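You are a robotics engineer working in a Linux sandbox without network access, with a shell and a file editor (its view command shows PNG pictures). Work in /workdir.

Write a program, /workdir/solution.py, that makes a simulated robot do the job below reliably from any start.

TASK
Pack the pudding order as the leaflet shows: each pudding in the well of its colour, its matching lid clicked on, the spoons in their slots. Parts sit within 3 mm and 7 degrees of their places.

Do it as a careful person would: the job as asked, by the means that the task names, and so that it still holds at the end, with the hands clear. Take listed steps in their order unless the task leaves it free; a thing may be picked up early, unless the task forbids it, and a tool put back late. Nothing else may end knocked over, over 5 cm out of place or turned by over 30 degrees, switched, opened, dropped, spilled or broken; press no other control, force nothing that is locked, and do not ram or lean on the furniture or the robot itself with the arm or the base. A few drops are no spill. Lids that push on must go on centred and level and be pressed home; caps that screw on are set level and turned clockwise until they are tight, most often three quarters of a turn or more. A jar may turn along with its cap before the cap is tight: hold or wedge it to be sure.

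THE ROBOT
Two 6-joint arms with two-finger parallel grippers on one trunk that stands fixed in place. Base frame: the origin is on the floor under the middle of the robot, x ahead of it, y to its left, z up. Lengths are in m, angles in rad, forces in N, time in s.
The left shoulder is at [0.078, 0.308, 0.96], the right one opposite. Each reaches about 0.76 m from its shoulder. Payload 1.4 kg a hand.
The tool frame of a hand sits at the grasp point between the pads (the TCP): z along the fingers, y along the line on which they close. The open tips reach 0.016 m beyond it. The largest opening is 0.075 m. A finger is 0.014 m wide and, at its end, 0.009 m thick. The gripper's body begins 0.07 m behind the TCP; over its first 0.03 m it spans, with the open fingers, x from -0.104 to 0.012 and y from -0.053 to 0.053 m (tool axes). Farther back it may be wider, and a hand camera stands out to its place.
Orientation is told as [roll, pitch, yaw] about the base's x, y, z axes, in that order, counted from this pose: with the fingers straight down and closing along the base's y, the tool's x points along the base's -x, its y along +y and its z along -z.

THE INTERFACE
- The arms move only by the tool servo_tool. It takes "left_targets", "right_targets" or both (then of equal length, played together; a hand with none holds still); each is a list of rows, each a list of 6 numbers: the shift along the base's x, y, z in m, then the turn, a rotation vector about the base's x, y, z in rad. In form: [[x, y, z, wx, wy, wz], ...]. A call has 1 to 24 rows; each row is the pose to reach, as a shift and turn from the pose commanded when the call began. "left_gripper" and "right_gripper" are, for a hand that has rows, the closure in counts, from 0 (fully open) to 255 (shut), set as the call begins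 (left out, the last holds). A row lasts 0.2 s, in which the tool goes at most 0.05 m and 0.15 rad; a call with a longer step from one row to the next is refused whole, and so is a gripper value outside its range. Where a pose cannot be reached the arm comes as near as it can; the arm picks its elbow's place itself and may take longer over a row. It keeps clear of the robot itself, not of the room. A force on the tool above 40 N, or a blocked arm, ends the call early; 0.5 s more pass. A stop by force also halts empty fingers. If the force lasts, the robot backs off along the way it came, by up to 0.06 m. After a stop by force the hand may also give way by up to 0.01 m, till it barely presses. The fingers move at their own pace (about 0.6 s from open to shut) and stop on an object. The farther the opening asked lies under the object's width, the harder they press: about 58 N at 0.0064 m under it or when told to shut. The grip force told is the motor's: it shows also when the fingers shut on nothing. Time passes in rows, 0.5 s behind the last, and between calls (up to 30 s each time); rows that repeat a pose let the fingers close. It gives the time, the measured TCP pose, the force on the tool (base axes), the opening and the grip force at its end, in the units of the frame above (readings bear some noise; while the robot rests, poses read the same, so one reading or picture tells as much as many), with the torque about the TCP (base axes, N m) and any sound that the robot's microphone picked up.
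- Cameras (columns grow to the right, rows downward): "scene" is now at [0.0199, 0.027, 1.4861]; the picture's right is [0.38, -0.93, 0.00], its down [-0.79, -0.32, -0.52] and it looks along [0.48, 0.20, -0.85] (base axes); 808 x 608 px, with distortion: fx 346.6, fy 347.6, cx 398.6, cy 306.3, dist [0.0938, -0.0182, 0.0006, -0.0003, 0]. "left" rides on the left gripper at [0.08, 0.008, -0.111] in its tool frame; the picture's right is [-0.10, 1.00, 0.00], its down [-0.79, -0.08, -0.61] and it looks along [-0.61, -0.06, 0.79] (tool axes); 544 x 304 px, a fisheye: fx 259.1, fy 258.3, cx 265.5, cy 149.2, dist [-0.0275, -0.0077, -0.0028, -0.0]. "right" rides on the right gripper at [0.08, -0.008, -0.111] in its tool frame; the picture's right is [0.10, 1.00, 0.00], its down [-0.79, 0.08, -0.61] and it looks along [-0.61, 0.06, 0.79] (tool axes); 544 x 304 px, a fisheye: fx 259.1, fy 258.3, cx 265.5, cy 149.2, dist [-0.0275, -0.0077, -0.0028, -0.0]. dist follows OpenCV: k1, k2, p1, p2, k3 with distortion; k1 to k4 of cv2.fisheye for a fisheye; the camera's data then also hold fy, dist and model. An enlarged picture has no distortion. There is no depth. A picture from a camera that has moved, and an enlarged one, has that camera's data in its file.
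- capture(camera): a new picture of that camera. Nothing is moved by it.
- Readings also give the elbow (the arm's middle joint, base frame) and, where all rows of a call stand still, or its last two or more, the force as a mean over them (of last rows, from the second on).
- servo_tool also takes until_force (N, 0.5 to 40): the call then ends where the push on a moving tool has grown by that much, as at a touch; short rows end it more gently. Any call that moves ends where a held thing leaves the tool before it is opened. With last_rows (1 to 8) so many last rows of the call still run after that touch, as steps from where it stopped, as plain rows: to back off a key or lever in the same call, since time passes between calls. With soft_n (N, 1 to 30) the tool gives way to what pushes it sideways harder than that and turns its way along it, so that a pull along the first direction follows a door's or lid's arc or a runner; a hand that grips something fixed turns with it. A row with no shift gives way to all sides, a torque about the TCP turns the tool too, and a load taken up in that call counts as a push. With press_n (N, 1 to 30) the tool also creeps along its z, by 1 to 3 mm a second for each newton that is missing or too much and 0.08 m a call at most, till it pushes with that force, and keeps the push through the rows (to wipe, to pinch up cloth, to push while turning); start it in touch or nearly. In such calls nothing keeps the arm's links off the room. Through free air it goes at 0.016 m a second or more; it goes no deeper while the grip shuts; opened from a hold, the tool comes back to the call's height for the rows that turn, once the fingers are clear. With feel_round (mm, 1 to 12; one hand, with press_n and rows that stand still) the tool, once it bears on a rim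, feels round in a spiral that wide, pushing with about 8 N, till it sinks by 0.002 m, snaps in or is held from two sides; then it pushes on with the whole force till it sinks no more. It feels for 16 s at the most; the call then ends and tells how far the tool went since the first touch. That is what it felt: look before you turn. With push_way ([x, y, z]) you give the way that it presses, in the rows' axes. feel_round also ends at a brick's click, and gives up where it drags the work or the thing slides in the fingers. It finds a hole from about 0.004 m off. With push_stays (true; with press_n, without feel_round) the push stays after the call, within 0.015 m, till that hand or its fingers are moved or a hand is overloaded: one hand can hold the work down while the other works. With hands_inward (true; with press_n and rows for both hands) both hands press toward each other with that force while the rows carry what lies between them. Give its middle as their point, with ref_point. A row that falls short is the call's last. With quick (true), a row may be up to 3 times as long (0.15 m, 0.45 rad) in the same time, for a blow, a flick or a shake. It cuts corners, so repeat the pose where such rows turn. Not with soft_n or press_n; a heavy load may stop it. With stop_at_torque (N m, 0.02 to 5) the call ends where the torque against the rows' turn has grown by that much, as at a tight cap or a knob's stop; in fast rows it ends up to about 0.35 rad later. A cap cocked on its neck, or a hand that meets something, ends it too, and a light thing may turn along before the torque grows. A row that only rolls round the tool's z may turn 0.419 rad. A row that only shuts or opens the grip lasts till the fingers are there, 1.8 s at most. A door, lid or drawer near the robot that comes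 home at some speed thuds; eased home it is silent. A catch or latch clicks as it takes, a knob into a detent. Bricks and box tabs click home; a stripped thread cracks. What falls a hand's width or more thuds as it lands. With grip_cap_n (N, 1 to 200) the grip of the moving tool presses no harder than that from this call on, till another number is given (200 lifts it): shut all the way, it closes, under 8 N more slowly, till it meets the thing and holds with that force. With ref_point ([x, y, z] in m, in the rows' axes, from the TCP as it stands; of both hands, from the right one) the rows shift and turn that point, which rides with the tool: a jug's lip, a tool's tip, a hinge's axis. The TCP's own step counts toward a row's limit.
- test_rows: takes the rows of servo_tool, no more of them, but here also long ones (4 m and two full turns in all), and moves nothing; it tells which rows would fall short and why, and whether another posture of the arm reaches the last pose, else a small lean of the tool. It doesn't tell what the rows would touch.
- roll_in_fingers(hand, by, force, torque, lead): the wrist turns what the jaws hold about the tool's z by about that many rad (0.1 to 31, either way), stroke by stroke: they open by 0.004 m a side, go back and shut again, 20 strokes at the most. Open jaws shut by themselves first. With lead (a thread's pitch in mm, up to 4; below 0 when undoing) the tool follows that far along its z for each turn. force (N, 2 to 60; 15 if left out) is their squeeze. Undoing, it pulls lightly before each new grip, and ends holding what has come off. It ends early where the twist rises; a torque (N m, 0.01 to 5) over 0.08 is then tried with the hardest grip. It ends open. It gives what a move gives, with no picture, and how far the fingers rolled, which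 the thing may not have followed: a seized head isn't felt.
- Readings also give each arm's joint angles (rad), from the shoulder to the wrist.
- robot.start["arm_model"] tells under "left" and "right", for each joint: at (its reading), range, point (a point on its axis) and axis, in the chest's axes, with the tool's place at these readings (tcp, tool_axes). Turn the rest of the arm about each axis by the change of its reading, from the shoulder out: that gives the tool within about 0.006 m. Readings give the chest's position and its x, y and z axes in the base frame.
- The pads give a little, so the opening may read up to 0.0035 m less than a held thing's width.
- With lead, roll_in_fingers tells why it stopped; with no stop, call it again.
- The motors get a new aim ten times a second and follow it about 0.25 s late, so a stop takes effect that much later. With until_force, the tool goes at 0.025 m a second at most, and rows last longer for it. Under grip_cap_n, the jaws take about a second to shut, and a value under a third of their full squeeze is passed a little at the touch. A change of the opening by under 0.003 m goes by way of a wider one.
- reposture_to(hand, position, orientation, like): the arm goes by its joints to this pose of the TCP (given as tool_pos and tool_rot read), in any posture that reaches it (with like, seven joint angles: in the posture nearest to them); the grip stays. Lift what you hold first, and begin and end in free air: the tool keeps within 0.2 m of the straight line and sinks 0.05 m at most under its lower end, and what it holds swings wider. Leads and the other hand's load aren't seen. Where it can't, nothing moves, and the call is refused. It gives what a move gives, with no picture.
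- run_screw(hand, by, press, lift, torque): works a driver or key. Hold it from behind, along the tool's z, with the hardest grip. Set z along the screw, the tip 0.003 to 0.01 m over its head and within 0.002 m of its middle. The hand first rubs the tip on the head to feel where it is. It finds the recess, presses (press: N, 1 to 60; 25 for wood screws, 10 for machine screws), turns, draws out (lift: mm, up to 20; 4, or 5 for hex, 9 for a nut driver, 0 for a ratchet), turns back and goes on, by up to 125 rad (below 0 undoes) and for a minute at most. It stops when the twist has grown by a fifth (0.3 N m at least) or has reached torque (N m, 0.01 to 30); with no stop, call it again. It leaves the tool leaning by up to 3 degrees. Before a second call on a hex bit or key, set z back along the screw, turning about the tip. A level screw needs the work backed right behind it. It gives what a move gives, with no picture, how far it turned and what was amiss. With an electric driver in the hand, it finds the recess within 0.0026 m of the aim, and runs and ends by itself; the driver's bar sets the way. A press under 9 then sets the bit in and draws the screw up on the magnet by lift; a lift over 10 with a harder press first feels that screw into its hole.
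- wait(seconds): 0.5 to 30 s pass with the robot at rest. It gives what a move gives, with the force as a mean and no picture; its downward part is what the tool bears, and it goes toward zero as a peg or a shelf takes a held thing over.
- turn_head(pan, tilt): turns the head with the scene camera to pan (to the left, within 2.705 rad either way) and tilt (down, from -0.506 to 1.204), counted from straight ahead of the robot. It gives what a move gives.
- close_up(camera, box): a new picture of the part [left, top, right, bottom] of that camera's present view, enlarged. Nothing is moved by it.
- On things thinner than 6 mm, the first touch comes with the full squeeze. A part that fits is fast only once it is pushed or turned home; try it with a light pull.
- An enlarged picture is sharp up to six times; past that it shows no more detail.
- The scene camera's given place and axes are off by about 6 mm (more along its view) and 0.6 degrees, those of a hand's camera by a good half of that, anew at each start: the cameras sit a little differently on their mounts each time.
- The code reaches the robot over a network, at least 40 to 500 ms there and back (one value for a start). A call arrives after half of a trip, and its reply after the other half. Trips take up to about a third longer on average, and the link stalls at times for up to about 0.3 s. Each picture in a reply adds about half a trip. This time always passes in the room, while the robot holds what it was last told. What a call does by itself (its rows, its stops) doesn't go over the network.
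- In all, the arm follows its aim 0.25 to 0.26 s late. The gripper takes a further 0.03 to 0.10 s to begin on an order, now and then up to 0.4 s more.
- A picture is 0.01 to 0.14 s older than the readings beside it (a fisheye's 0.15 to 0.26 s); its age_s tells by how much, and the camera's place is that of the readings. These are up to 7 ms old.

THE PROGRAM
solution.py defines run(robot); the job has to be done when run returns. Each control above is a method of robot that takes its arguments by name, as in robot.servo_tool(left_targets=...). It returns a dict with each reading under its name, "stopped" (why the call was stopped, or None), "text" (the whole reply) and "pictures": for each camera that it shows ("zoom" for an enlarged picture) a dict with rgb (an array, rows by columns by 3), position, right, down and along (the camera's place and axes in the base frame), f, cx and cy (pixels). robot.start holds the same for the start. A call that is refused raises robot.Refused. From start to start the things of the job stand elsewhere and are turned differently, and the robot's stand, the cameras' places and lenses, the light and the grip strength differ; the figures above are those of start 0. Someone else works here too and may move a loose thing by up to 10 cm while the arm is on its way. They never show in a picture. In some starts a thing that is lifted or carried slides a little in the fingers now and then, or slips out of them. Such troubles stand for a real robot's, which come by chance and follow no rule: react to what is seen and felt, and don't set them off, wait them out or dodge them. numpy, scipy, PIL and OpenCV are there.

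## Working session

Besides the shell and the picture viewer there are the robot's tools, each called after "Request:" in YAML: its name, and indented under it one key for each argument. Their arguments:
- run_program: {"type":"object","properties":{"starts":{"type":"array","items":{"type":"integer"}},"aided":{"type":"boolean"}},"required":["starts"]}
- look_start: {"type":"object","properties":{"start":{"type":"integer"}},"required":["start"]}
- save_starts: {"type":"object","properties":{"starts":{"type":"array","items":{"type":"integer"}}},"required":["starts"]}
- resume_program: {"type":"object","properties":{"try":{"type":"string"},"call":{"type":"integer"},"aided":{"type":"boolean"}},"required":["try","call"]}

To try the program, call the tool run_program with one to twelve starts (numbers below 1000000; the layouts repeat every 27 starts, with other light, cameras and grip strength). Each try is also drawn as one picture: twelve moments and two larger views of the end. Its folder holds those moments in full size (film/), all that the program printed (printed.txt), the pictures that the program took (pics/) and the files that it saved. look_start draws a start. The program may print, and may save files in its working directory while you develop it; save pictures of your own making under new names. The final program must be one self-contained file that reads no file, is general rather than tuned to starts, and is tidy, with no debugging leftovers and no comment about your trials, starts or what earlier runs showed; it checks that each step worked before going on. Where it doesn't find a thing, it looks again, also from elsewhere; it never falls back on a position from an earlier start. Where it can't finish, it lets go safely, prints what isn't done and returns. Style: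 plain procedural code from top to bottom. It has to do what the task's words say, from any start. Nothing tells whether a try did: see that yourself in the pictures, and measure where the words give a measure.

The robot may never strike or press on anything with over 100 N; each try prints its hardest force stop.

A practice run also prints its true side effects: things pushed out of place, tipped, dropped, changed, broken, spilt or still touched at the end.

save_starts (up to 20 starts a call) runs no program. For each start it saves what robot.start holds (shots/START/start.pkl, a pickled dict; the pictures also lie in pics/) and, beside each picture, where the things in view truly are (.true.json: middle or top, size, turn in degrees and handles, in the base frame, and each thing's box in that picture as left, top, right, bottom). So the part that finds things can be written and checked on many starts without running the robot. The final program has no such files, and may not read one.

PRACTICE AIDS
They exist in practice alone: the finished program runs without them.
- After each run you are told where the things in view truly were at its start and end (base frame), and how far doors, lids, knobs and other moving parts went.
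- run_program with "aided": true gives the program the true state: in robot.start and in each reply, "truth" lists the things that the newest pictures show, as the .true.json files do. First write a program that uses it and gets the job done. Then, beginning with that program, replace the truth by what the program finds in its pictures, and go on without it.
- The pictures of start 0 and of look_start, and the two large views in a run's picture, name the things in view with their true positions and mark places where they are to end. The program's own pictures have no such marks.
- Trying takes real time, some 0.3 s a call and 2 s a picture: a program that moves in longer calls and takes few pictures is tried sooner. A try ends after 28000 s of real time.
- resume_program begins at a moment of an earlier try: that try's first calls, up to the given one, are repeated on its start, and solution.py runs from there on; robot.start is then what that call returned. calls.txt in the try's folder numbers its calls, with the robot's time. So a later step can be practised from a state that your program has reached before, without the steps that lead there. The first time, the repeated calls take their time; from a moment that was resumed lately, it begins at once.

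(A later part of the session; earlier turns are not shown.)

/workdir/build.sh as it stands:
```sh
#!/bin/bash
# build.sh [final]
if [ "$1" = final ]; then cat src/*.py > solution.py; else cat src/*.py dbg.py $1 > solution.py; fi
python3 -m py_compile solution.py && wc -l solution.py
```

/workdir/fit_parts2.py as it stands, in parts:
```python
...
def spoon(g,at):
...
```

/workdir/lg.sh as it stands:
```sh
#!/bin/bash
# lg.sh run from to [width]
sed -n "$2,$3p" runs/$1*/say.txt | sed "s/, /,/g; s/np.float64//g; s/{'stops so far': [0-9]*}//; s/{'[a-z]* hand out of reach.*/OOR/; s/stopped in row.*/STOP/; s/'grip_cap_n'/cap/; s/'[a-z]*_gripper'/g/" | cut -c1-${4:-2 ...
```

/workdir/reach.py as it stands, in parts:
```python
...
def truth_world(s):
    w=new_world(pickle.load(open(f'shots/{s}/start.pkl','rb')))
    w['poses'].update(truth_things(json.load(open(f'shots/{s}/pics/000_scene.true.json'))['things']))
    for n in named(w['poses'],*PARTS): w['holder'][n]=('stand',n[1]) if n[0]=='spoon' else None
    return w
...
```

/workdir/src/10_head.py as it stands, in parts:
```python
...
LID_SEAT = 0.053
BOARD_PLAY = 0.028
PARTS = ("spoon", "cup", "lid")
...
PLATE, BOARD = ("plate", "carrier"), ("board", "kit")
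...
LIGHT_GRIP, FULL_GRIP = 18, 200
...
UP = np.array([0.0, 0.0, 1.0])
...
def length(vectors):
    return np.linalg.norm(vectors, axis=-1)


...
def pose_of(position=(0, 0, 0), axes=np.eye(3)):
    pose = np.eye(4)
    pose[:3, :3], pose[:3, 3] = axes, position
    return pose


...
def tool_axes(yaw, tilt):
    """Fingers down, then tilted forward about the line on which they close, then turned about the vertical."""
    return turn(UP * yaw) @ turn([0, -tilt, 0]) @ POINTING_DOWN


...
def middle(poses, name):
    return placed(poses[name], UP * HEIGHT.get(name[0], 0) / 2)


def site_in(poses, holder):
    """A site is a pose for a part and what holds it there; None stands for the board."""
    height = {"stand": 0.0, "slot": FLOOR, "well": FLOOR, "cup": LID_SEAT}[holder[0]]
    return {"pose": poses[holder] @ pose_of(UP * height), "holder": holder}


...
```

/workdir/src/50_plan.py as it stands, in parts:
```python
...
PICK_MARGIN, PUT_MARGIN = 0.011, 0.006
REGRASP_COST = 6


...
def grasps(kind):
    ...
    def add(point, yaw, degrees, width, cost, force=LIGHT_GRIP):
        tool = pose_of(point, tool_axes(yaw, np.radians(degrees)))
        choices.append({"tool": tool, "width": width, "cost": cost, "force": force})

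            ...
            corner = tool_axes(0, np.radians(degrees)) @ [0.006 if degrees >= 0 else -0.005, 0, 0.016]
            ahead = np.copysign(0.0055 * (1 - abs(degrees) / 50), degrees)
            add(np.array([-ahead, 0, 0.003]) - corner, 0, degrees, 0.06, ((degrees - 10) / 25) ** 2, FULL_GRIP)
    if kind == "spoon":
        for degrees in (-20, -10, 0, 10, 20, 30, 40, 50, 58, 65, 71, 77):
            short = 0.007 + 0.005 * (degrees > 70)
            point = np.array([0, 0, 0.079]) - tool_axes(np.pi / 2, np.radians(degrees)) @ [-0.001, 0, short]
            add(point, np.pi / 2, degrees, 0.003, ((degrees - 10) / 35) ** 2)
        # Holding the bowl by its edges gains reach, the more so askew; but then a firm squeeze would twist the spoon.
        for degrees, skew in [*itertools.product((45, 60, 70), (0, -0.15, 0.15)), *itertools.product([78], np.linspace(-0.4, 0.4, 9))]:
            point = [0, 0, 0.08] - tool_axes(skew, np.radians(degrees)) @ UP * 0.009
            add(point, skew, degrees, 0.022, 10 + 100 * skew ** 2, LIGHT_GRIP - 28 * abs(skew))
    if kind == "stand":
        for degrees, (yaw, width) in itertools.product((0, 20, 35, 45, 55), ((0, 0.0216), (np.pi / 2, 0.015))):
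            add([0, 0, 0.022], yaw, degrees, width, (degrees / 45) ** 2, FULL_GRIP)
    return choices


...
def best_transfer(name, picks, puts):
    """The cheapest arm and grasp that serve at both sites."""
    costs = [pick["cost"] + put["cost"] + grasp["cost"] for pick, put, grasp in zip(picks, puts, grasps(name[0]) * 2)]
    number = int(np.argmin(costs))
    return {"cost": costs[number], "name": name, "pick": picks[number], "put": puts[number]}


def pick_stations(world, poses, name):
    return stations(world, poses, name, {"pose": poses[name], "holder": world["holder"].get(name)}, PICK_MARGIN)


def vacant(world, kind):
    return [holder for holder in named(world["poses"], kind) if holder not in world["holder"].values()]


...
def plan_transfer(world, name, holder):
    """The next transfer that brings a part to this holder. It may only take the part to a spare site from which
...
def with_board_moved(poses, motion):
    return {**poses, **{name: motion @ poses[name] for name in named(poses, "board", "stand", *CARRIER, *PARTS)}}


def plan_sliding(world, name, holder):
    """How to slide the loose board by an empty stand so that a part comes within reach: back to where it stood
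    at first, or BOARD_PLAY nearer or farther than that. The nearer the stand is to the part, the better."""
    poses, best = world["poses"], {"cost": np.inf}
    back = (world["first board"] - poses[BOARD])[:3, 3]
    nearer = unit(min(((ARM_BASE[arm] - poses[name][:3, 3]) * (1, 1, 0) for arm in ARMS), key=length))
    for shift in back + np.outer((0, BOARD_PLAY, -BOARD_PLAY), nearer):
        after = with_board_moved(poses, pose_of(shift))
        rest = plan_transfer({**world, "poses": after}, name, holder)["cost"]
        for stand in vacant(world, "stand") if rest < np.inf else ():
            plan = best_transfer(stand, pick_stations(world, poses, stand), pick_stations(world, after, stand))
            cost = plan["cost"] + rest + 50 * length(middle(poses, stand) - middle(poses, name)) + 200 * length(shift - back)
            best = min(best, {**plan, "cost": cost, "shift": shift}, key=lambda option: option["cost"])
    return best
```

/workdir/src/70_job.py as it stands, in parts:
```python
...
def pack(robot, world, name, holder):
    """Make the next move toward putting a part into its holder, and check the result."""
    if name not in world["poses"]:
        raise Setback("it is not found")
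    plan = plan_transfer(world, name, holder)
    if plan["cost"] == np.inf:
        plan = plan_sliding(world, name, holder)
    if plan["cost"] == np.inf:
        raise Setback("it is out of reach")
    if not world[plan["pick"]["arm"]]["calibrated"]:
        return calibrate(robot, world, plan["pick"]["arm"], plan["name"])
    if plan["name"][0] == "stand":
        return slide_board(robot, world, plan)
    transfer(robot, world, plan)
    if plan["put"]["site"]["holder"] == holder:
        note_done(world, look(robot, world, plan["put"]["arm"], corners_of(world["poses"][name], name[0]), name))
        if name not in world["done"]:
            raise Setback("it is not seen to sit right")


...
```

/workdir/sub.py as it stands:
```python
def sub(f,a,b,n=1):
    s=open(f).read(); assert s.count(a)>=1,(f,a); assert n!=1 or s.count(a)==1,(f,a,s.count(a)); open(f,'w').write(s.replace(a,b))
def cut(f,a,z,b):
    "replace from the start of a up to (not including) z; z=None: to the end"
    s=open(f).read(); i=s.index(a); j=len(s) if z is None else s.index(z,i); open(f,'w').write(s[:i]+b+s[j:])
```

```bash
cd /workdir && for r in 023_start93 023_start120; do echo == $r; n=$(grep -n "PICK spoon:0" runs/$r/say.txt | head -1| cut -d: -f1) && ./lg.sh $r $n $((n+42)) 200 | grep -v "homed" | sed -n '8,45p'; done
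```

```text
== 023_start93
[22 77]   servo l 2 cmd [0.9,-1.1,-3.3] [0.2,0.1,0.0] miss [-0.7,0.8,-0.6] [-0.1,0.0,-0.1] F [-1.4,0.0,0.3] w 44.2 0.1   
[23 78]   servo l 2 cmd [4.4,-4.6,-7.7] [0.2,-0.0,0.1] miss [-0.7,-0.6,-0.2] [0.1,-0.1,-0.2] F [-2.2,1.9,0.0] w 44.2 0.0   
[24 79]   servo l 2 cmd [1.7,-0.6,-1.7] [0.0,0.1,0.2] miss [1.2,-0.3,1.0] [-0.1,0.0,0.2] F [-4.3,1.1,0.0] w 44.2 0.1   
[25 81]   servo l 1 cmd [0.0,0.0,0.0] [0.0,0.0,0.0] miss [-0.2,-1.0,-2.8] [0.1,0.1,0.0] F [5.6,-1.2,0.1] w 20.9 15.9 {cap: 18,g: 255}  
[26 82]   servo l 3 cmd [-0.0,0.0,20.0] [-0.0,-0.0,-0.0] miss [-0.6,1.6,-6.8] [0.1,0.2,0.1] F [9.0,-1.9,-2.8] w 20.9 16.3   
[27 83]   servo l 3 cmd [0.5,-1.6,20.0] [-0.1,-0.2,-0.1] miss [0.2,-0.3,-3.4] [0.2,0.7,-0.0] F [-2.7,-0.1,-0.7] w 20.9 16.1   
[28 85]   servo l 3 cmd [-0.2,0.3,22.9] [-0.2,-0.7,0.0] miss [0.8,-1.1,2.9] [-0.0,-0.3,0.0] F [9.2,-1.3,-1.4] w 20.9 15.9   
[28 85] PUT spoon:0 l 70 0.022 spin -44.5 cost 2.2 slot:0
[29 87]   servo l 11 cmd [-116.7,-53.2,0.8] [-0.1,0.3,0.6] miss [0.5,1.2,11.2] [-0.2,-0.8,-0.4] F [1.6,-0.1,0.9] w 20.9 15.7   
[31 87] LOOK fit97 l slot:0 ok hand [0.6,1.7,0.9] [0.4,0.1,-0.4] bias [5.0,7.2,-2.9] [-0.6,1.9,0.9]  target [0.0,0.0,0.0] [0.0,0.0,0.0] inhand [-3.3,-2.7,1.2] [1.1,-1.2,-1.2] fix [0.95,0.93] l/cuman=0
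[32 91]   servo l 5 cmd [-0.7,-1.9,-29.1] [1.6,0.5,1.4] miss [1.3,-0.1,1.0] [-0.4,0.2,0.1] F [0.8,0.4,-0.1] w 20.9 16.1   
[33 92]   servo l 2 cmd [-1.0,0.1,-3.2] [0.2,-0.1,-0.1] miss [-0.4,-0.7,-0.1] [-0.1,0.1,0.0] F [0.2,0.3,-0.2] w 20.9 16.1   
[34 92]   servo l 2 cmd [0.1,0.6,-0.6] [0.1,-0.1,-0.1] miss [-0.0,-0.5,0.5] [-0.0,0.0,0.0] F [0.5,0.4,1.3] w 20.9 16.3   
[36 92] LOOK fit98 l slot:0 ok hand [0.3,0.6,-0.1] [-0.2,-0.1,-0.0] bias [5.2,7.9,-3.0] [-0.8,1.7,1.0]  target [0.0,0.0,0.0] [0.0,0.0,0.0] inhand [0.2,-0.3,-0.6] [0.6,0.5,-0.2] fix [0.94,0.92] l/cuman
[37 95]   servo l 2 cmd [0.0,0.0,-11.0] [0.0,0.0,0.0] miss [0.3,1.1,-1.8] [-0.0,0.1,0.1] F [-0.6,-0.1,0.0] w 20.9 15.7   
[38 96]   servo l 2 cmd [0.0,-0.0,-11.0] [0.0,0.0,0.0] miss [-0.4,-0.4,-0.5] [0.1,0.2,0.0] F [-0.3,0.4,0.5] w 20.9 15.7   
[39 97]   servo l 2 cmd [0.5,-0.3,-11.0] [0.0,0.0,0.0] miss [0.1,0.1,0.9] [-0.1,-0.1,-0.1] F [-0.1,-0.3,0.8] w 20.9 15.7   
[40 98]   servo l 2 cmd [0.2,-0.2,-9.5] [0.0,0.0,0.0] miss [2.0,-1.9,8.9] [-0.5,-1.4,0.0] F [0.5,0.0,1.9] w 20.9 16.3   
[41 99]   servo l 2 cmd [0.0,0.0,7.5] [0.0,0.0,0.0] miss [0.6,0.7,-6.1] [-0.0,0.0,-0.1] F [3.9,-1.2,-0.2] w 20.9 16.0   
[42 100]   servo l 1 cmd [0.0,0.0,0.0] [0.0,0.0,0.0] miss [-2.0,0.1,-3.9] [0.5,0.7,0.0] F [-0.3,-0.3,-0.2] w 33.9 0.1 {cap: 200,g: 139}  
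[43 101]   servo l 5 cmd [-0.2,0.0,50.1] [-0.0,0.0,0.0] miss [-2.5,1.2,-9.3] [0.5,1.2,0.0] F [-0.1,-0.5,-1.3] w 33.9 0.0   
[45 101] LOOK fit99 l spoon:0 ok hand [-1.8,0.2,-1.9] [0.1,-0.0,-0.0] bias [3.4,8.0,-4.9] [-0.7,1.7,1.0]  target [0.1,0.2,0.3] [-0.3,-0.3,-0.6] fix [0.96,0.92] l/cuman=0.91 l/cucoc=0.93 l/sp0=0.97 s/c
[45 101]  SEAT spoon:0 slot:0 [-0.2,0.4,0.2] 0.5 True
[46 108]   servo l 21 cmd [-399.7,403.8,63.2] [-6.9,60.2,91.3] miss [0.2,-0.8,6.0] [0.8,-0.9,0.3] F [-0.9,-0.7,-1.2] w 33.9 0.1   
[47 109]   servo l 5 cmd [-112.7,53.8,8.1] [-9.7,4.5,19.9] miss [1.0,-0.9,-0.5] [-0.2,-0.0,0.2] F [0.3,-1.3,-1.6] w 33.9 0.0   
[49 109] SURVEY fit100 fits 1 carrier 0.95 [1.3,-0.4] s/cumat=0.92 s/cuman=0.85 s/cucoc=0.89 s/cuber=0.99 s/limat=0.95 s/liman=0.93 s/licoc=0.96 s/liber=0.93 s/sp0=0.99 s/sp1=0.98 s/sp2=0.97 s/sp3=1.0
[50 125]   servo r 21 cmd [326.3,477.1,-20.7] [-5.3,-14.3,108.0] miss [-0.5,-1.7,1.2] [-0.3,-0.7,-0.3] F [-4.4,-3.5,-1.1] w 74.9 0.1 {g: 0}  
[51 126]   servo r 2 cmd [11.8,17.2,-0.7] [0.3,-0.4,3.9] miss [1.9,-0.4,0.7] [-0.2,0.3,0.1] F [-3.1,-1.1,-0.8] w 74.9 0.0   
[52 126] MOUNT fit101 right [-1.9,-1.4,2.7] r/fi('r=1.00 r/fi('r=1.00
[53 126] LOOK fit102 r None ok hand [9.8,-4.6,-3.2] [-3.7,0.7,1.5] bias [9.8,-4.6,-3.2] [-3.7,0.7,1.5]  fix [0.93] r/cuman=0.82 r/cucoc=1.00 r/liber=0.86 r/sp0=1.00
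[53 126]  SEAT spoon:1 stand:2 [-0.0,0.1,0.3] 0.5 False
== 023_start120
[22 81]   servo l 2 cmd [2.2,-1.2,-3.3] [-0.1,0.1,0.3] miss [-0.4,0.5,-0.2] [-0.4,0.2,-0.1] F [-1.9,1.3,0.6] w 43.9 0.1   
[23 82]   servo l 2 cmd [4.4,-4.3,-7.9] [0.2,-0.1,0.1] miss [1.3,-0.4,1.5] [0.1,-0.2,0.2] F [6.2,-1.1,-0.8] w 43.9 0.1   
[24 83]   servo l 2 cmd [0.0,-0.8,-3.2] [-0.0,0.1,-0.1] miss [0.7,0.2,-0.3] [0.0,0.0,0.1] F [-2.5,0.7,0.4] w 43.9 0.0   
[25 86]   servo l 1 cmd [0.0,0.0,0.0] [0.0,0.0,0.0] miss [0.2,-0.5,0.2] [-0.0,0.0,0.0] F [-1.4,0.6,-0.1] w 21.0 14.5 {cap: 18,g: 255}  
[26 87]   servo l 3 cmd [-0.1,0.0,20.0] [-0.0,-0.0,0.0] miss [-0.8,1.0,-13.8] [0.3,1.1,0.3] F [-4.6,0.4,-0.3] w 21.0 15.2   
[27 88]   servo l 3 cmd [0.8,-1.0,20.0] [-0.3,-1.1,-0.3] miss [1.1,2.4,1.3] [-0.1,0.1,0.0] F [-5.2,0.5,-0.1] w 21.0 14.7   
[28 90]   servo l 3 cmd [-1.2,-2.4,22.1] [0.1,-0.1,-0.0] miss [0.4,-0.8,0.0] [-0.1,0.0,-0.2] F [4.4,-0.1,-1.4] w 21.0 14.1   
[28 90] PUT spoon:0 l 70 0.022 spin -45.2 cost 2.2 slot:0
[29 93]   servo l 11 cmd [-117.1,-53.4,3.8] [-0.0,0.0,0.8] miss [-1.8,-4.6,13.4] [-0.2,-1.0,-0.4] F [3.2,-0.6,0.3] w 21.0 14.4   
[31 93] LOOK fit75 l slot:0 ok hand [-1.0,1.1,0.2] [0.4,0.2,-0.3] bias [-5.4,9.3,-2.9] [-0.5,1.9,0.2]  target [0.0,0.0,0.0] [0.0,0.0,0.0] inhand [0.5,-2.5,0.5] [1.1,-0.3,-1.2] fix [0.95,0.93] l/cuman=
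[32 96]   servo l 4 cmd [2.9,3.3,-26.9] [1.0,-0.0,1.2] miss [-0.5,0.2,-2.6] [-0.2,0.4,-0.4] F [-1.3,0.1,0.6] w 21.0 14.4   
[33 98]   servo l 2 cmd [0.6,-0.1,-0.4] [0.1,-0.3,0.2] miss [0.0,0.2,-0.2] [0.2,0.1,0.0] F [-1.3,-0.9,0.1] w 21.0 14.2   
[35 98] LOOK fit76 l slot:0 ok hand [0.4,-0.0,-0.2] [-0.2,-0.1,-0.1] bias [-5.2,9.3,-3.1] [-0.7,1.8,0.1]  target [0.0,0.0,0.0] [0.0,0.0,0.0] inhand [0.1,-0.1,-0.3] [0.5,0.2,-0.0] fix [0.94,0.93] l/cum
[36 101]   servo l 2 cmd [0.0,-0.0,-11.0] [0.0,0.0,0.0] miss [1.5,0.0,3.7] [-0.2,-0.5,-0.1] F [-0.8,0.8,1.1] w 21.0 14.1   
[37 102]   servo l 2 cmd [-1.0,0.0,-7.3] [0.0,0.0,0.0] miss [0.1,-0.2,-0.4] [0.1,0.1,-0.0] F [0.0,-0.3,1.9] w 21.0 13.8   
[38 104]   servo l 2 cmd [-0.4,0.0,-7.7] [0.0,0.0,0.0] miss [-0.1,-0.0,-1.4] [0.0,0.1,0.1] F [-1.9,0.0,1.2] w 21.0 14.5   
[39 105]   servo l 2 cmd [-0.1,0.0,-9.1] [0.0,0.0,0.0] miss [0.5,0.6,-0.6] [-0.1,-0.1,0.1] F [-1.2,0.2,1.1] w 21.0 14.9   
[40 106]   servo l 2 cmd [-0.4,-0.3,-9.4] [0.0,0.0,0.0] miss [3.2,-1.2,8.5] [-0.5,-1.2,-0.2] F [-1.6,0.0,3.1] w 21.0 14.4   
[41 107]   servo l 2 cmd [0.0,0.0,9.8] [0.0,0.0,0.0] miss [0.7,0.6,-8.3] [0.0,0.1,0.0] F [0.1,-0.1,0.4] w 21.0 14.2   
[42 108]   servo l 1 cmd [0.0,0.0,0.0] [0.0,0.0,0.0] miss [-3.0,1.1,-5.3] [0.5,1.1,0.3] F [1.2,0.6,-0.2] w 33.7 0.0 {cap: 200,g: 139}  
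[43 110]   servo l 5 cmd [-0.4,0.1,50.2] [-0.0,-0.0,0.0] miss [-1.8,2.3,-5.5] [0.3,0.8,0.1] F [-0.3,-0.3,-1.4] w 33.7 0.0   
[45 110] LOOK fit77 l spoon:0 ok hand [-2.7,-1.1,-0.2] [0.1,-0.0,-0.2] bias [-7.8,8.1,-3.3] [-0.6,1.7,-0.1]  target [0.6,0.4,0.5] [1.8,1.5,-0.2] fix [0.94,0.93] l/cuman=0.82 l/cucoc=0.86 l/sp0=0.93 s/
[45 110]  SEAT spoon:0 slot:0 [1.8,-1.0,0.4] 2.3 True
[46 117]   servo l 21 cmd [-397.7,398.2,56.9] [-7.4,60.8,91.3] miss [0.2,-3.1,7.0] [0.4,-0.7,0.0] F [-0.7,-1.0,0.0] w 33.7 0.1   
[47 119]   servo l 5 cmd [-112.7,50.8,9.2] [-10.0,4.6,20.0] miss [1.5,1.2,-0.7] [-0.0,0.1,0.1] F [-0.8,-0.9,-1.5] w 33.7 0.1   
[49 119] SURVEY fit78 fits 1 carrier 0.97 [1.4,-0.1] s/cumat=0.94 s/cuman=0.88 s/cucoc=0.92 s/cuber=0.97 s/limat=0.97 s/liman=0.95 s/licoc=0.99 s/liber=0.94 s/sp0=1.00 s/sp1=1.00 s/sp2=0.93 s/sp3=1.00
[50 136]   servo r 21 cmd [310.2,468.4,-17.9] [-5.4,-13.7,105.4] miss [1.1,-2.4,0.5] [-0.3,-0.9,-0.5] F [-2.8,-3.3,-0.5] w 74.9 0.1 {g: 0}  
[51 137]   servo r 3 cmd [21.2,32.1,-1.2] [0.5,-0.7,7.3] miss [1.8,-0.5,1.1] [-0.4,0.0,-0.4] F [-5.8,-4.4,-2.2] w 74.9 0.0   
[52 137] MOUNT fit79 right [-1.3,3.8,1.8] r/fi('r=0.97 r/fi('r=1.00
[53 137] LOOK fit80 r None ok hand [-0.8,-1.0,-2.9] [-3.4,0.3,0.8] bias [-0.8,-1.0,-2.9] [-3.4,0.3,0.8]  fix [0.95] r/cuman=0.86 r/liber=0.90 r/sp0=1.00
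[53 137]  SEAT spoon:1 stand:2 [0.1,-0.0,0.1] 0.4 False
```

```bash
cd /workdir && for r in 023_start147 023_start93 023_start120; do echo == $r; n=$(grep -n "PICK spoon:3" runs/$r/say.txt | head -1| cut -d: -f1) && ./lg.sh $r $n $((n+50)) 330 | awk '/g: 255/{f=1} f' | grep -v homed | sed 's/ l\/cu[a-z]*=[0-9.]*//g; s/ s\/cu[a-z]*=[0-9.]*//g; s/target \[0.0,0.0,0.0\] \[0.0,0.0,0.0\]//' | awk '/SEAT/{print; exit} {print}' | cut -c1-210 | head -34; done
```

```text
== 023_start147
[59 163]   servo l 1 cmd [0.0,0.0,0.0] [0.0,0.0,0.0] miss [0.3,1.2,-1.5] [0.0,-0.3,0.4] F [6.2,-0.5,-0.1] w 20.8 6.4 {cap: (9.599999999999998),g: 255}  
[60 165]   servo l 3 cmd [-0.1,0.0,20.0] [0.0,0.0,0.0] miss [-3.2,0.4,-17.1] [0.2,1.2,0.1] F [10.9,-1.6,-5.0] w 20.8 6.1   
[61 166]   servo l 3 cmd [3.2,-0.4,20.1] [-0.2,-1.2,-0.1] miss [-4.6,-0.3,-19.0] [0.7,2.7,-0.0] F [3.2,-0.7,-3.2] w 20.8 6.0   
[62 168]   servo l 3 cmd [4.6,0.3,20.1] [-0.7,-2.7,-0.0] miss [-5.0,0.4,-18.3] [0.6,2.9,0.1] F [7.5,-1.8,-4.2] w 20.9 5.0   
[63 170]   servo l 3 cmd [4.9,-0.4,20.1] [-0.6,-2.9,-0.1] miss [10.8,-2.4,46.2] [-1.2,-6.0,-0.2] F [1.8,-0.8,-0.2] w 20.1 9.9   
[63 170] PUT spoon:3 l 78 0.022 spin -27.5 cost 4.9 slot:3
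[64 175]   servo l 19 cmd [-254.2,-183.7,-18.4] [0.8,6.4,0.5] miss [1.3,-0.6,6.6] [-0.1,-0.5,-0.1] F [-0.1,0.0,1.3] w 20.1 9.5   
[66 175] LOOK fit91 l slot:3 ok hand [0.1,-1.1,-2.1] [0.3,-0.3,-0.4] bias [-1.8,9.5,-4.2] [-0.9,1.0,0.4]   inhand [-0.3,0.3,1.4] [-0.1,-0.2,0.4] fix [0.96,0.48] l/limat=0.91 l/sp1=0.99 l/sp3=0.86 s/liber=1.00 s
[67 179]   servo l 3 cmd [-1.9,2.2,-19.0] [-0.5,1.1,0.5] miss [0.1,-0.2,0.3] [0.2,-0.2,-0.2] F [0.9,0.0,1.2] w 20.1 9.9   
[69 179] LOOK fit92 l slot:3 ok hand [0.4,-0.1,0.2] [-0.0,0.0,-0.1] bias [-1.5,9.4,-3.8] [-1.0,1.0,0.3]   inhand [-0.0,0.1,-0.2] [-0.0,0.1,0.2] fix [0.9,0.43] l/limat=0.98 l/sp0=1.00 l/sp1=1.00 l/sp3=0.83 s/lib
[70 184]   servo l 2 cmd [-0.0,0.0,-11.0] [0.0,0.0,0.0] miss [0.7,0.0,1.2] [-0.1,-0.1,0.1] F [-0.8,0.1,1.3] w 20.1 9.7   
[71 185]   servo l 2 cmd [-0.0,0.0,-9.8] [0.0,0.0,0.0] miss [2.0,-1.6,8.9] [-1.1,-1.2,-0.0] F [-1.3,0.9,1.4] w 20.2 10.0   
[72 186]   servo l 2 cmd [0.0,0.0,10.1] [0.0,0.0,0.0] miss [-0.6,0.4,-9.0] [0.4,0.5,-0.1] F [1.1,-0.8,-0.6] w 20.2 10.2   
[73 188]   servo l 4 cmd [-0.1,0.1,26.8] [-0.0,0.0,0.0] miss [-2.7,2.9,-8.1] [1.1,1.3,0.1] F [3.3,-2.8,-3.6] w 20.1 9.9   
[75 188] LOOK fit93 l slot:3 ok hand [-0.1,0.2,-0.6] [-0.0,0.0,0.0] bias [-1.6,9.6,-4.4] [-1.0,1.0,0.3]   inhand [0.1,0.2,0.1] [-0.0,0.0,0.3] fix [0.89,0.44] l/limat=0.96 l/sp0=1.00 l/sp1=0.99 l/sp3=0.90 s/libe
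[76 192]   servo l 2 cmd [1.3,-1.4,-9.1] [-0.9,-0.1,0.2] miss [0.6,-0.3,5.9] [-0.2,-0.2,0.2] F [-1.6,0.7,1.4] w 20.1 9.7   
[77 194]   servo l 2 cmd [-0.6,0.3,-7.1] [0.1,0.1,-0.1] miss [0.4,-0.7,1.2] [-0.2,-0.2,0.0] F [-1.0,0.8,0.0] w 20.1 9.7   
[78 195]   servo l 2 cmd [-0.4,0.6,-2.4] [0.2,0.2,-0.0] miss [0.6,0.4,-1.3] [0.1,0.2,0.2] F [1.2,-0.6,-0.1] w 20.1 11.0   
[80 195] LOOK fit94 l slot:3 ok hand [0.5,0.6,0.4] [0.0,-0.1,0.0] bias [-1.1,10.2,-3.9] [-1.0,1.0,0.3]   inhand [-0.1,-0.1,0.2] [0.1,0.1,-0.2] fix [0.9,0.47] l/limat=0.97 l/sp0=1.00 l/sp1=0.98 l/sp3=0.93 s/libe
[81 199]   servo l 2 cmd [-0.0,-0.0,-11.0] [0.0,0.0,0.0] miss [0.3,-0.0,0.9] [0.0,0.0,-0.0] F [-1.0,0.9,0.6] w 20.1 9.5   
[82 200]   servo l 2 cmd [-0.0,-0.0,-10.1] [0.0,0.0,0.0] miss [-0.6,0.1,-2.2] [0.1,0.1,0.1] F [-0.2,0.0,1.3] w 20.1 10.3   
[83 202]   servo l 2 cmd [0.3,-0.2,-11.0] [0.0,0.0,0.0] miss [-0.2,-0.0,-0.6] [0.0,0.0,-0.1] F [-0.7,1.3,0.0] w 20.1 10.3   
[84 203]   servo l 2 cmd [0.3,-0.1,-8.9] [0.0,0.0,0.0] miss [2.5,-1.0,7.3] [-0.7,-0.8,0.0] F [-1.2,0.5,1.7] w 20.2 9.0   
[85 204]   servo l 1 cmd [0.0,0.0,5.4] [0.0,0.0,0.0] miss [-0.1,0.0,-4.8] [-0.1,-0.1,-0.1] F [-0.1,-0.4,-0.3] w 20.2 9.2   
[86 206]   servo l 1 cmd [0.0,0.0,0.0] [0.0,0.0,0.0] miss [-0.8,0.5,-2.3] [0.4,0.6,0.0] F [1.1,0.1,-0.4] w 33.9 0.0 {cap: 200,g: 139}  
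[87 208]   servo l 5 cmd [-0.2,0.2,50.2] [-0.0,0.0,0.0] miss [-0.3,0.0,-3.7] [0.3,0.3,-0.1] F [0.7,0.0,-1.1] w 33.9 0.0   
[89 208] LOOK fit97 l spoon:3 ok hand [-0.6,0.5,-0.4] [-0.0,0.0,-0.1] bias [-1.6,10.7,-4.3] [-1.0,1.0,0.2]  target [0.4,0.4,0.3] [0.0,0.3,-0.0] fix [0.87,0.48] l/limat=0.95 l/sp0=0.99 l/sp1=1.00 l/sp3=0.78
[89 208]  SEAT spoon:3 slot:3 [0.7,0.4,0.3] 0.3 True
== 023_start93
[65 159]   servo l 1 cmd [0.0,0.0,0.0] [0.0,0.0,0.0] miss [-1.0,0.0,-3.1] [0.1,0.3,0.0] F [1.3,-0.3,-0.5] w 20.5 11.9 {cap: (9.599999999999998),g: 255}  
[66 160]   servo l 3 cmd [-0.1,0.0,20.0] [0.0,0.0,0.0] miss [-0.8,0.5,-9.8] [0.1,0.6,0.1] F [3.2,-0.1,-0.9] w 20.7 12.2   
[67 161]   servo l 3 cmd [0.8,-0.5,20.0] [-0.1,-0.6,-0.1] miss [-1.4,0.4,-3.8] [0.1,0.6,0.0] F [-1.7,-0.1,-0.3] w 20.7 11.3   
[68 162]   servo l 4 cmd [1.3,-0.3,26.3] [-0.1,-0.6,-0.0] miss [0.1,-1.2,-0.2] [-0.1,-0.0,0.1] F [-1.6,0.7,-0.6] w 20.7 11.9   
[68 162] PUT spoon:3 l 78 0.022 spin -27.4 cost 4.9 slot:3
[69 167]   servo l 19 cmd [-241.0,-184.3,4.3] [-0.4,0.1,0.7] miss [1.2,0.4,12.7] [0.0,-0.9,-0.4] F [0.8,-0.2,0.2] w 20.7 12.2   
[71 167] LOOK fit107 l slot:3 ok hand [0.1,-0.3,-0.1] [0.4,-0.2,-0.3] bias [5.6,5.9,-3.0] [-0.7,1.1,0.5]   inhand [-4.1,-2.2,2.2] [0.2,-0.3,-1.1] fix [0.87,0.52] l/limat=0.87 l/sp1=1.00 l/sp3=0.98 s/liber=1.00 
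[72 173]   servo l 5 cmd [-3.1,1.6,-30.9] [0.5,0.8,0.6] miss [0.5,-0.4,0.5] [-0.4,-0.2,0.1] F [1.8,0.2,2.4] w 20.7 11.9   
[73 174]   servo l 2 cmd [-0.4,0.4,-2.8] [0.2,0.1,-0.0] miss [0.5,0.3,0.4] [-0.1,0.0,-0.1] F [-0.6,0.3,1.0] w 20.7 12.3   
[75 174] LOOK fit108 l slot:3 ok hand [1.5,1.0,-0.9] [-0.2,-0.2,-0.1] bias [6.9,6.9,-3.8] [-0.9,0.9,0.4]   inhand [-0.1,-0.2,0.1] [0.0,0.1,-0.3] fix [0.89,0.45] l/limat=0.98 l/sp1=1.00 l/sp3=0.95 s/liber=0.97 s
[76 177]   servo l 2 cmd [-1.4,-0.7,-0.7] [0.4,0.0,0.1] miss [0.3,-0.2,-0.8] [-0.1,0.2,0.3] F [-0.4,0.0,-0.2] w 20.7 12.1   
[78 177] LOOK fit111 l slot:3 ok hand [0.1,0.0,0.0] [-0.0,-0.0,-0.1] bias [7.0,6.9,-3.7] [-0.9,0.8,0.3]   inhand [0.0,-0.1,0.0] [-0.0,-0.0,-0.1] fix [0.87,0.43] l/limat=0.98 l/sp0=1.00 l/sp1=1.00 l/sp3=0.98 s/l
[79 182]   servo l 2 cmd [0.0,0.0,-11.0] [0.0,0.0,0.0] miss [-0.4,0.8,-2.3] [0.3,0.4,-0.1] F [-0.8,0.0,0.4] w 20.7 11.6   
[80 183]   servo l 2 cmd [0.6,-0.1,-11.0] [0.0,0.0,0.0] miss [-1.5,0.6,-1.8] [0.2,0.2,0.1] F [0.2,0.3,-0.4] w 20.7 12.0   
[81 184]   servo l 2 cmd [1.0,-0.5,-11.0] [0.0,0.0,0.0] miss [0.6,-1.1,3.5] [-0.4,-0.5,0.1] F [-0.3,1.0,1.9] w 20.7 11.8   
[82 185]   servo l 2 cmd [0.1,0.6,-9.4] [0.0,0.0,0.0] miss [3.5,-2.1,8.8] [-0.7,-0.9,0.1] F [-2.8,2.2,4.4] w 20.4 9.5   
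[83 186]   servo l 2 cmd [0.0,0.0,8.2] [0.0,0.0,0.0] miss [0.0,0.2,-7.4] [0.0,0.0,0.0] F [0.7,-0.2,0.4] w 20.4 9.8   
[84 187]   servo l 1 cmd [0.0,0.0,0.0] [0.0,0.0,0.0] miss [-0.4,-0.4,-0.1] [-0.0,-0.1,-0.0] F [0.7,-0.5,-0.1] w 34.5 0.1 {cap: 200,g: 139}  
[85 188]   servo l 5 cmd [-0.2,0.1,50.2] [-0.0,0.0,0.0] miss [-1.2,1.8,-6.7] [0.8,1.0,-0.2] F [0.6,-1.4,-0.9] w 34.5 0.0   
[87 188] LOOK fit112 l spoon:3 ok hand [-0.5,-0.5,-1.3] [0.0,0.3,0.1] bias [6.5,6.4,-5.0] [-0.8,1.1,0.4]  target [0.2,-0.7,-0.2] [1.2,0.3,-0.0] fix [0.91,0.43] l/limat=0.95 l/sp0=1.00 l/sp1=1.00 l/sp3=0.93 s/sp
[87 188]  SEAT spoon:3 slot:3 [0.5,-1.7,-0.2] 1.1 True
== 023_start120
[122 266]   servo l 1 cmd [0.0,0.0,0.0] [0.0,0.0,0.0] miss [0.5,-0.6,-0.7] [0.0,-0.2,-0.1] F [-4.8,0.6,2.1] w 20.5 13.3 {cap: (12.399999999999999),g: 255}  
[123 268]   servo l 3 cmd [-0.1,0.0,20.0] [0.0,-0.0,0.0] miss [-0.8,1.1,-10.2] [0.1,1.0,0.1] F [8.9,-0.9,-2.2] w 20.4 12.0   
[124 269]   servo l 3 cmd [0.7,-1.1,20.0] [-0.1,-1.0,-0.1] miss [0.0,0.3,3.3] [-0.0,0.0,0.0] F [7.8,-1.0,-2.6] w 20.4 12.2   
[125 271]   servo l 3 cmd [-0.2,-0.2,17.3] [0.0,-0.0,-0.0] miss [0.2,-0.7,-4.2] [0.0,0.4,0.0] F [-0.5,-0.9,-1.4] w 20.4 12.5   
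[125 271] PUT spoon:3 l 78 0.022 spin -33.7 cost 0.6 stand:2
[126 276]   servo l 21 cmd [-298.8,-297.3,3.5] [-0.5,0.5,-0.5] miss [0.3,-1.9,14.0] [-0.0,-0.9,-0.2] F [0.1,-0.8,1.6] w 20.4 12.2   
[128 276] LOOK fit94 l stand:2 ok hand [-1.1,0.4,-2.8] [0.2,-0.4,-0.4] bias [-5.3,9.9,-5.7] [-0.5,1.0,-0.4]  target [-0.3,-0.0,-0.1] [-0.0,0.0,-0.0] inhand [0.3,-0.7,-1.0] [0.0,0.8,-0.1] fix [0.89,0.61] l/limat
[129 280]   servo l 4 cmd [0.3,1.8,-25.2] [-0.5,0.6,0.4] miss [-0.9,-0.6,-1.7] [0.2,-0.2,-0.2] F [-0.9,1.0,1.5] w 20.4 12.4   
[131 280] LOOK fit96 l stand:2 ok hand [-0.6,-0.3,-0.8] [0.1,-0.0,-0.2] bias [-6.1,9.8,-6.4] [-0.4,0.9,-0.6]  target [0.3,0.0,0.0] [0.0,0.0,-0.0] inhand [0.2,0.1,-0.8] [-0.0,0.4,-0.0] fix [0.79,0.59] l/limat=0.
[132 284]   servo l 2 cmd [0.0,0.0,-11.0] [0.0,0.0,0.0] miss [0.7,0.4,1.1] [-0.3,-0.2,-0.1] F [-0.6,0.8,-1.4] w 20.4 12.5   
[133 285]   servo l 2 cmd [0.0,0.0,-9.9] [0.0,0.0,0.0] miss [-0.6,1.2,-1.6] [0.4,0.4,0.1] F [-1.0,1.4,0.9] w 20.4 12.6   
[134 286]   servo l 2 cmd [1.0,-0.6,-11.0] [0.0,0.0,0.0] miss [-0.1,1.1,-0.7] [0.0,0.0,0.0] F [-1.3,0.8,0.8] w 20.4 12.5   
[135 287]   servo l 2 cmd [0.7,-0.9,-11.0] [0.0,0.0,0.0] miss [1.7,-1.9,8.7] [-1.0,-0.8,0.2] F [-4.3,3.8,3.2] w 20.1 12.1   
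[136 288]   servo l 2 cmd [0.0,0.0,7.5] [0.0,0.0,0.0] miss [0.2,0.1,-6.7] [0.0,0.0,0.0] F [-1.7,-0.2,0.7] w 20.1 12.5   
[137 289]   servo l 1 cmd [0.0,0.0,0.0] [0.0,0.0,0.0] miss [-0.7,0.2,-1.8] [0.2,0.4,0.1] F [-0.8,-0.3,-0.8] w 34.1 0.1 {cap: 200,g: 139}  
[138 291]   servo l 5 cmd [-0.2,0.3,50.3] [-0.0,0.0,0.0] miss [0.5,1.8,-7.7] [0.9,0.7,-0.1] F [-1.8,1.5,-0.3] w 34.1 0.1   
[138 291]  SEAT spoon:3 stand:2 [0.0,0.0,0.0] 0.1 False
```

```bash
cd /workdir && python3 - <<'E'
from sub import *
P='src/50_plan.py'; J='src/70_job.py'
cut(P,'        # Holding the bowl by its edges','    if kind == "stand":','''        # Holding the bowl by its edges gains reach, the more so askew; but then a firm squeeze would twist the spoon.
        for degrees, skew in itertools.product((45, 60, 70), (0, -0.08, 0.08, -0.15, 0.15)):
            point = [0, 0, 0.08] - tool_axes(skew, np.radians(degrees)) @ UP * 0.009
            add(point, skew, degrees, 0.022, 10 + 100 * skew ** 2, LIGHT_GRIP - 28 * abs(skew))
''')
E
export OMP_NUM_THREADS=1 OPENBLAS_NUM_THREADS=1; (python3 reach.py "[1,3,6,7,9]" & python3 reach.py "[12,14,18,19,20]"; wait)
```

```text
12 1>0 l70E5:12 2>2 r40:1 3>3 r30:0 0>1 NONE | l32:0 r65s7:3 r22:0(22,45) l65s7:3 | r40:2(138,20) l25:0 l10:0 l10:0 32 37
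1 1>2 r50:1 0>3 r65:3 3>1 r10:0 2>0 r20:0 | l22:0 l32:1(17,94) r42:1(16,276) l12:0 | r10:0 l18:0 r10:0 r10:0 36 42
14 1>0 r50:2(20,144) 0>1 r71:3 3>3 r10:0 2>2 r20:1 | l32:0 r58:2 l32:0 l69s22:10(5,276) | r18:0 r25:3(25,165) r25:5 r10:0 20 29
3 1>0 r58:2(22,149) 0>1 r71:7(4,223) 3>3 r10:0 2>2 r20:0 | l22:0 [cupcocoa]l32:4(23,141)>> l69s7:5(13,161) l12:0 l22:0 | l25:0 r10:0 r10:0 r18:0 20 37
18 1>0 r58:2(22,149) 0>1 r77:9(14,233) 3>3 r10:0 2>2 r20:0 | l22:0 r42:1 l65s7:2 | r25:1 l18:0 r18:0 24 29
6 1>0 r50:2(20,144) 0>1 r71:3 3>3 r10:0 2>2 r20:1 | l32:0 l32:0 l12:0 l50:2(19,200) | r18:0 r10:0 r25:5 r10:0 25 30
19 1>0 r58:2(22,149) 0>1 r71:7(4,223) 3>3 r10:0 2>2 r20:0 | l32:0(24,86) r58:2 r12:0 l22:0 | l18:0(108,25) r10:0 r10:0 r18:0 23 29
7 1>2 r40:1 0>3 r58:2 2>1 r10:0 3>0 r10:0 | r60s7:3(22,277) l50:2(21,108) l12:0 l22:0 | r18:0 r0:0 r10:0 r25:1(18,148) 21 27
20 1>2 r50:1 0>3 r65:3 3>1 r10:0 2>0 r20:0 | l22:0 l65s22:10(4,230) l12:0 r42:1(19,166) | r10:0 r10:0 r18:0 r0:1(22,36) 34 56
9 0>2 r50:1 1>3 r40:1 2>1 r10:0 3>0 r10:0 | l22:0 l32:0 r42:1(16,324) l12:0 | r10:0 r10:0 r18:0 r10:0 36 45
```

```bash
cd /workdir && python3 - <<'E'
from sub import *
P='src/50_plan.py'; J='src/70_job.py'
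sub(P,'REGRASP_COST = 6\n','REGRASP_COST, SLIDING_COST = 6, 9\n')
cut(P,'    for shift in back + np.outer',None,'''    for shift in back + np.outer((0, BOARD_PLAY, -BOARD_PLAY), nearer):
        if length(shift) < 0.008 or not vacant(world, "stand"):
            continue
        after = with_board_moved(poses, pose_of(shift))
        rest = SLIDING_COST + 100 * length(shift - back) + plan_transfer({**world, "poses": after}, name, holder)["cost"]
        for stand in vacant(world, "stand"):
            plan = best_transfer(stand, pick_stations(world, poses, stand), pick_stations(world, after, stand))
            cost = rest + 0.3 * plan["cost"] + 4 * length(middle(poses, stand) - middle(poses, name))
            best = min(best, {**plan, "cost": cost, "shift": shift}, key=lambda option: option["cost"])
    return best
''')
sub(J,'''    if plan["cost"] == np.inf:
        plan = plan_sliding(world, name, holder)
''','''    if plan["cost"] > SLIDING_COST:
        plan = min(plan, plan_sliding(world, name, holder), key=lambda option: option["cost"])
''')
sub('src/10_head.py','BOARD_PLAY = 0.028','BOARD_PLAY = 0.035')
E
./build.sh; cat > tmp/t.py <<'E'
import sys; sys.path.insert(0,'.')
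from reach import *
for s,n,h in ((14,('cup','berry'),('well','berry')),(12,('spoon',0),('slot',0))):
    w=truth_world(s); P=w['poses']; w['first board']=P[BOARD]
    for i in range(4):
        if ('spoon',i)!=n: P['spoon',i]=site_in(P,('slot',i))['pose']; w['holder']['spoon',i]=('slot',i)
    t=time.time(); p=plan_sliding(w,n,h)
    print(s,time.time()-t,p['cost'],p.get('name'),p.get('shift'), p['cost']<np.inf and (p['pick']['arm'],p['pick']['grasp']['width'],np.degrees(np.arccos(-p['pick']['grasp']['tool'][2,2])), p['pick']['way']))
E
export OMP_NUM_THREADS=1 OPENBLAS_NUM_THREADS=1; python3 tmp/t.py
```

```text
1712 solution.py
14 10.834612369537354 17.48714476030747 ('stand', 2) [-0.03324507  0.01094374  0.        ] ('right', 0.0216, np.float64(0.0), array([0., 0., 1.]))
12 6.609660625457764 30.81278318326389 ('stand', 2) [-0.03411854  0.00780546  0.        ] ('right', 0.0216, np.float64(0.0), array([0., 0., 1.]))
```

Request:
run_program:
  starts: [147,95,174,149]

```text
start 147: the program ran to its end; ended at 896 s after 358 calls; force stops 0; side effects: none; picture: runs/030_start147/film.png
truly, at the start (base frame, m): matcha pudding middle [0.553, 0.28, 0.778], turned 136.0 degrees; mango pudding middle [0.658, -0.041, 0.778], turned 36.0 degrees; berry pudding middle [0.764, 0.29, 0.778], turned -155.0 degrees; cocoa pudding middle [0.581, -0.107, 0.778], turned -2.0 degrees; birch spoon middle [0.785, 0.134, 0.795], turned -135.0 degrees; birch spoon middle [0.488, -0.163, 0.795], turned -135.0 degrees; birch spoon middle [0.445, -0.205, 0.795], turned -135.0 degrees; green pudding lid middle [0.504, -0.216, 0.755], turned -45.0 degrees; yellow pudding lid middle [0.357, -0.163, 0.755], turned -40.0 degrees; pink pudding lid middle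 [0.424, -0.05, 0.755], turned -31.0 degrees; brown pudding lid middle [0.272, -0.088, 0.755], turned -135.0 degrees; pulp carrier middle [0.523, 0.057, 0.764], turned -135.0 degrees; pudding board middle [0.562, 0.018, 0.758], turned -135.0 degrees
truly, at the end (base frame, m): matcha pudding middle [0.554, 0.074, 0.782], turned 95.0 degrees; mango pudding middle [0.485, 0.012, 0.782], turned -15.0 degrees; berry pudding middle [0.494, 0.138, 0.782], turned 168.0 degrees; cocoa pudding middle [0.426, 0.076, 0.782], turned 66.0 degrees; birch spoon middle [0.575, 0.01, 0.799], turned -136.0 degrees; birch spoon middle [0.605, 0.037, 0.799], turned -135.0 degrees; birch spoon middle [0.517, -0.044, 0.799], turned -137.0 degrees; birch spoon middle [0.545, -0.015, 0.799], turned -138.0 degrees; green pudding lid middle [0.554, 0.074, 0.812], turned 23.0 degrees; yellow pudding lid middle [0.485, 0.012, 0.812], turned -17.0 degrees; pink pudding lid middle [0.494, 0.138, 0.812], turned 53.0 degrees; brown pudding lid middle [0.426, 0.076, 0.812], turned -105.0 degrees
The order is packed.

start 95: the program ran to its end; ended at 2301 s after 686 calls; force stops 0; side effects: none; picture: runs/030_start95/film.png
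truly, at the start (base frame, m): matcha pudding middle [0.478, 0.123, 0.778], turned -78.0 degrees; mango pudding middle [0.71, -0.103, 0.778], turned -108.0 degrees; berry pudding middle [0.783, 0.062, 0.778], turned -107.0 degrees; cocoa pudding middle [0.617, 0.205, 0.778], turned 133.0 degrees; birch spoon middle [0.714, -0.007, 0.795], turned -135.0 degrees; birch spoon middle [0.672, -0.049, 0.795], turned -135.0 degrees; birch spoon middle [0.417, -0.304, 0.795], turned -135.0 degrees; birch spoon middle [0.375, -0.346, 0.795], turned -135.0 degrees; green pudding lid middle [0.286, -0.355, 0.755], turned 176.0 degrees; yellow pudding lid middle [0.53, 0.031, 0.755], turned -127.0 degrees; pink pudding lid middle [0.543, -0.278, 0.755], turned -39.0 degrees; brown pudding lid middle [0.202, -0.23, 0.755], turned -135.0 degrees; pulp carrier middle [0.453, -0.085, 0.764], turned -135.0 degrees; pudding board middle [0.491, -0.124, 0.758], turned -135.0 degrees
truly, at the end (base frame, m): matcha pudding middle [0.474, -0.066, 0.782], turned -96.0 degrees; mango pudding middle [0.409, -0.131, 0.782], turned -103.0 degrees; berry pudding middle [0.411, -0.004, 0.782], turned -130.0 degrees; cocoa pudding middle [0.347, -0.069, 0.782], turned 92.0 degrees; birch spoon middle [0.441, -0.185, 0.799], turned -134.0 degrees; birch spoon middle [0.471, -0.158, 0.799], turned -135.0 degrees; birch spoon middle [0.526, -0.099, 0.799], turned -135.0 degrees; birch spoon middle [0.497, -0.127, 0.799], turned -135.0 degrees; green pudding lid middle [0.474, -0.066, 0.812], turned -19.0 degrees; yellow pudding lid middle [0.409, -0.131, 0.812], turned 176.0 degrees; pink pudding lid middle [0.511, -0.274, 0.755], turned -39.0 degrees; brown pudding lid middle [0.173, -0.225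, 0.755], turned -135.0 degrees
lid cocoa - the carrier is not found
the survey - the carrier is not found
the survey - the carrier is not found
the survey - the carrier is not found
the survey - the carrier is not found
the survey - the carrier is not found
Not packed: lid cocoa, lid berry

start 174: the program ran to its end; ended at 844 s after 352 calls; force stops 0; side effects: none; picture: runs/030_start174/film.png
truly, at the start (base frame, m): matcha pudding middle [0.553, 0.28, 0.778], turned 136.0 degrees; mango pudding middle [0.658, -0.041, 0.778], turned 36.0 degrees; berry pudding middle [0.764, 0.29, 0.778], turned -155.0 degrees; cocoa pudding middle [0.581, -0.107, 0.778], turned -2.0 degrees; birch spoon middle [0.785, 0.134, 0.795], turned -135.0 degrees; birch spoon middle [0.742, 0.092, 0.795], turned -135.0 degrees; birch spoon middle [0.488, -0.163, 0.795], turned -135.0 degrees; birch spoon middle [0.445, -0.205, 0.795], turned -135.0 degrees; green pudding lid middle [0.504, -0.216, 0.755], turned -45.0 degrees; yellow pudding lid middle [0.357, -0.163, 0.755], turned -40.0 degrees; pink pudding lid middle [0.424, -0.05, 0.755], turned -31.0 degrees; brown pudding lid middle [0.272, -0.088, 0.755], turned -135.0 degrees; pulp carrier middle [0.523, 0.057, 0.764], turned -135.0 degrees; pudding board middle [0.562, 0.018, 0.758], turned -135.0 degrees
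truly, at the end (base frame, m): matcha pudding middle [0.554, 0.075, 0.782], turned 96.0 degrees; mango pudding middle [0.487, 0.013, 0.782], turned 0.0 degrees; berry pudding middle [0.495, 0.14, 0.782], turned 168.0 degrees; cocoa pudding middle [0.428, 0.078, 0.782], turned 66.0 degrees; birch spoon middle [0.578, 0.01, 0.799], turned -137.0 degrees; birch spoon middle [0.607, 0.038, 0.799], turned -136.0 degrees; birch spoon middle [0.547, -0.016, 0.799], turned -137.0 degrees; birch spoon middle [0.519, -0.044, 0.799], turned -138.0 degrees; green pudding lid middle [0.554, 0.075, 0.812], turned 24.0 degrees; yellow pudding lid middle [0.487, 0.013, 0.812], turned -17.0 degrees; pink pudding lid middle [0.495, 0.14, 0.812], turned 53.0 degrees; brown pudding lid middle [0.428, 0.078, 0.812], turned -105.0 degrees
The order is packed.

start 149: the program ran to its end; ended at 1360 s after 607 calls; force stops 0; side effects: none; picture: runs/030_start149/film.png
truly, at the start (base frame, m): matcha pudding middle [0.478, 0.123, 0.778], turned -78.0 degrees; mango pudding middle [0.71, -0.103, 0.778], turned -108.0 degrees; berry pudding middle [0.783, 0.062, 0.778], turned -107.0 degrees; cocoa pudding middle [0.617, 0.205, 0.778], turned 133.0 degrees; birch spoon middle [0.714, -0.007, 0.795], turned -135.0 degrees; birch spoon middle [0.672, -0.049, 0.795], turned -135.0 degrees; birch spoon middle [0.417, -0.304, 0.795], turned -135.0 degrees; birch spoon middle [0.375, -0.346, 0.795], turned -135.0 degrees; green pudding lid middle [0.286, -0.355, 0.755], turned 176.0 degrees; yellow pudding lid middle [0.53, 0.031, 0.755], turned -127.0 degrees; pink pudding lid middle [0.543, -0.278, 0.755], turned -39.0 degrees; brown pudding lid middle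 [0.202, -0.23, 0.755], turned -135.0 degrees; pulp carrier middle [0.453, -0.085, 0.764], turned -135.0 degrees; pudding board middle [0.491, -0.124, 0.758], turned -135.0 degrees
truly, at the end (base frame, m): matcha pudding middle [0.506, -0.074, 0.782], turned -91.0 degrees; mango pudding middle [0.446, -0.143, 0.782], turned -112.0 degrees; berry pudding middle [0.437, -0.017, 0.782], turned -125.0 degrees; cocoa pudding middle [0.379, -0.086, 0.782], turned 97.0 degrees; birch spoon middle [0.483, -0.195, 0.799], turned -130.0 degrees; birch spoon middle [0.51, -0.164, 0.799], turned -131.0 degrees; birch spoon middle [0.536, -0.134, 0.799], turned -131.0 degrees; birch spoon middle [0.56, -0.102, 0.799], turned -131.0 degrees; green pudding lid middle [0.506, -0.074, 0.812], turned -150.0 degrees; yellow pudding lid middle [0.446, -0.143, 0.812], turned -179.0 degrees; pink pudding lid middle [0.437, -0.017, 0.812], turned -30.0 degrees; brown pudding lid middle [0.379, -0.086, 0.812], turned -174.0 degrees
cup berry - it is a farther stretch than it seemed
The order is packed.
```

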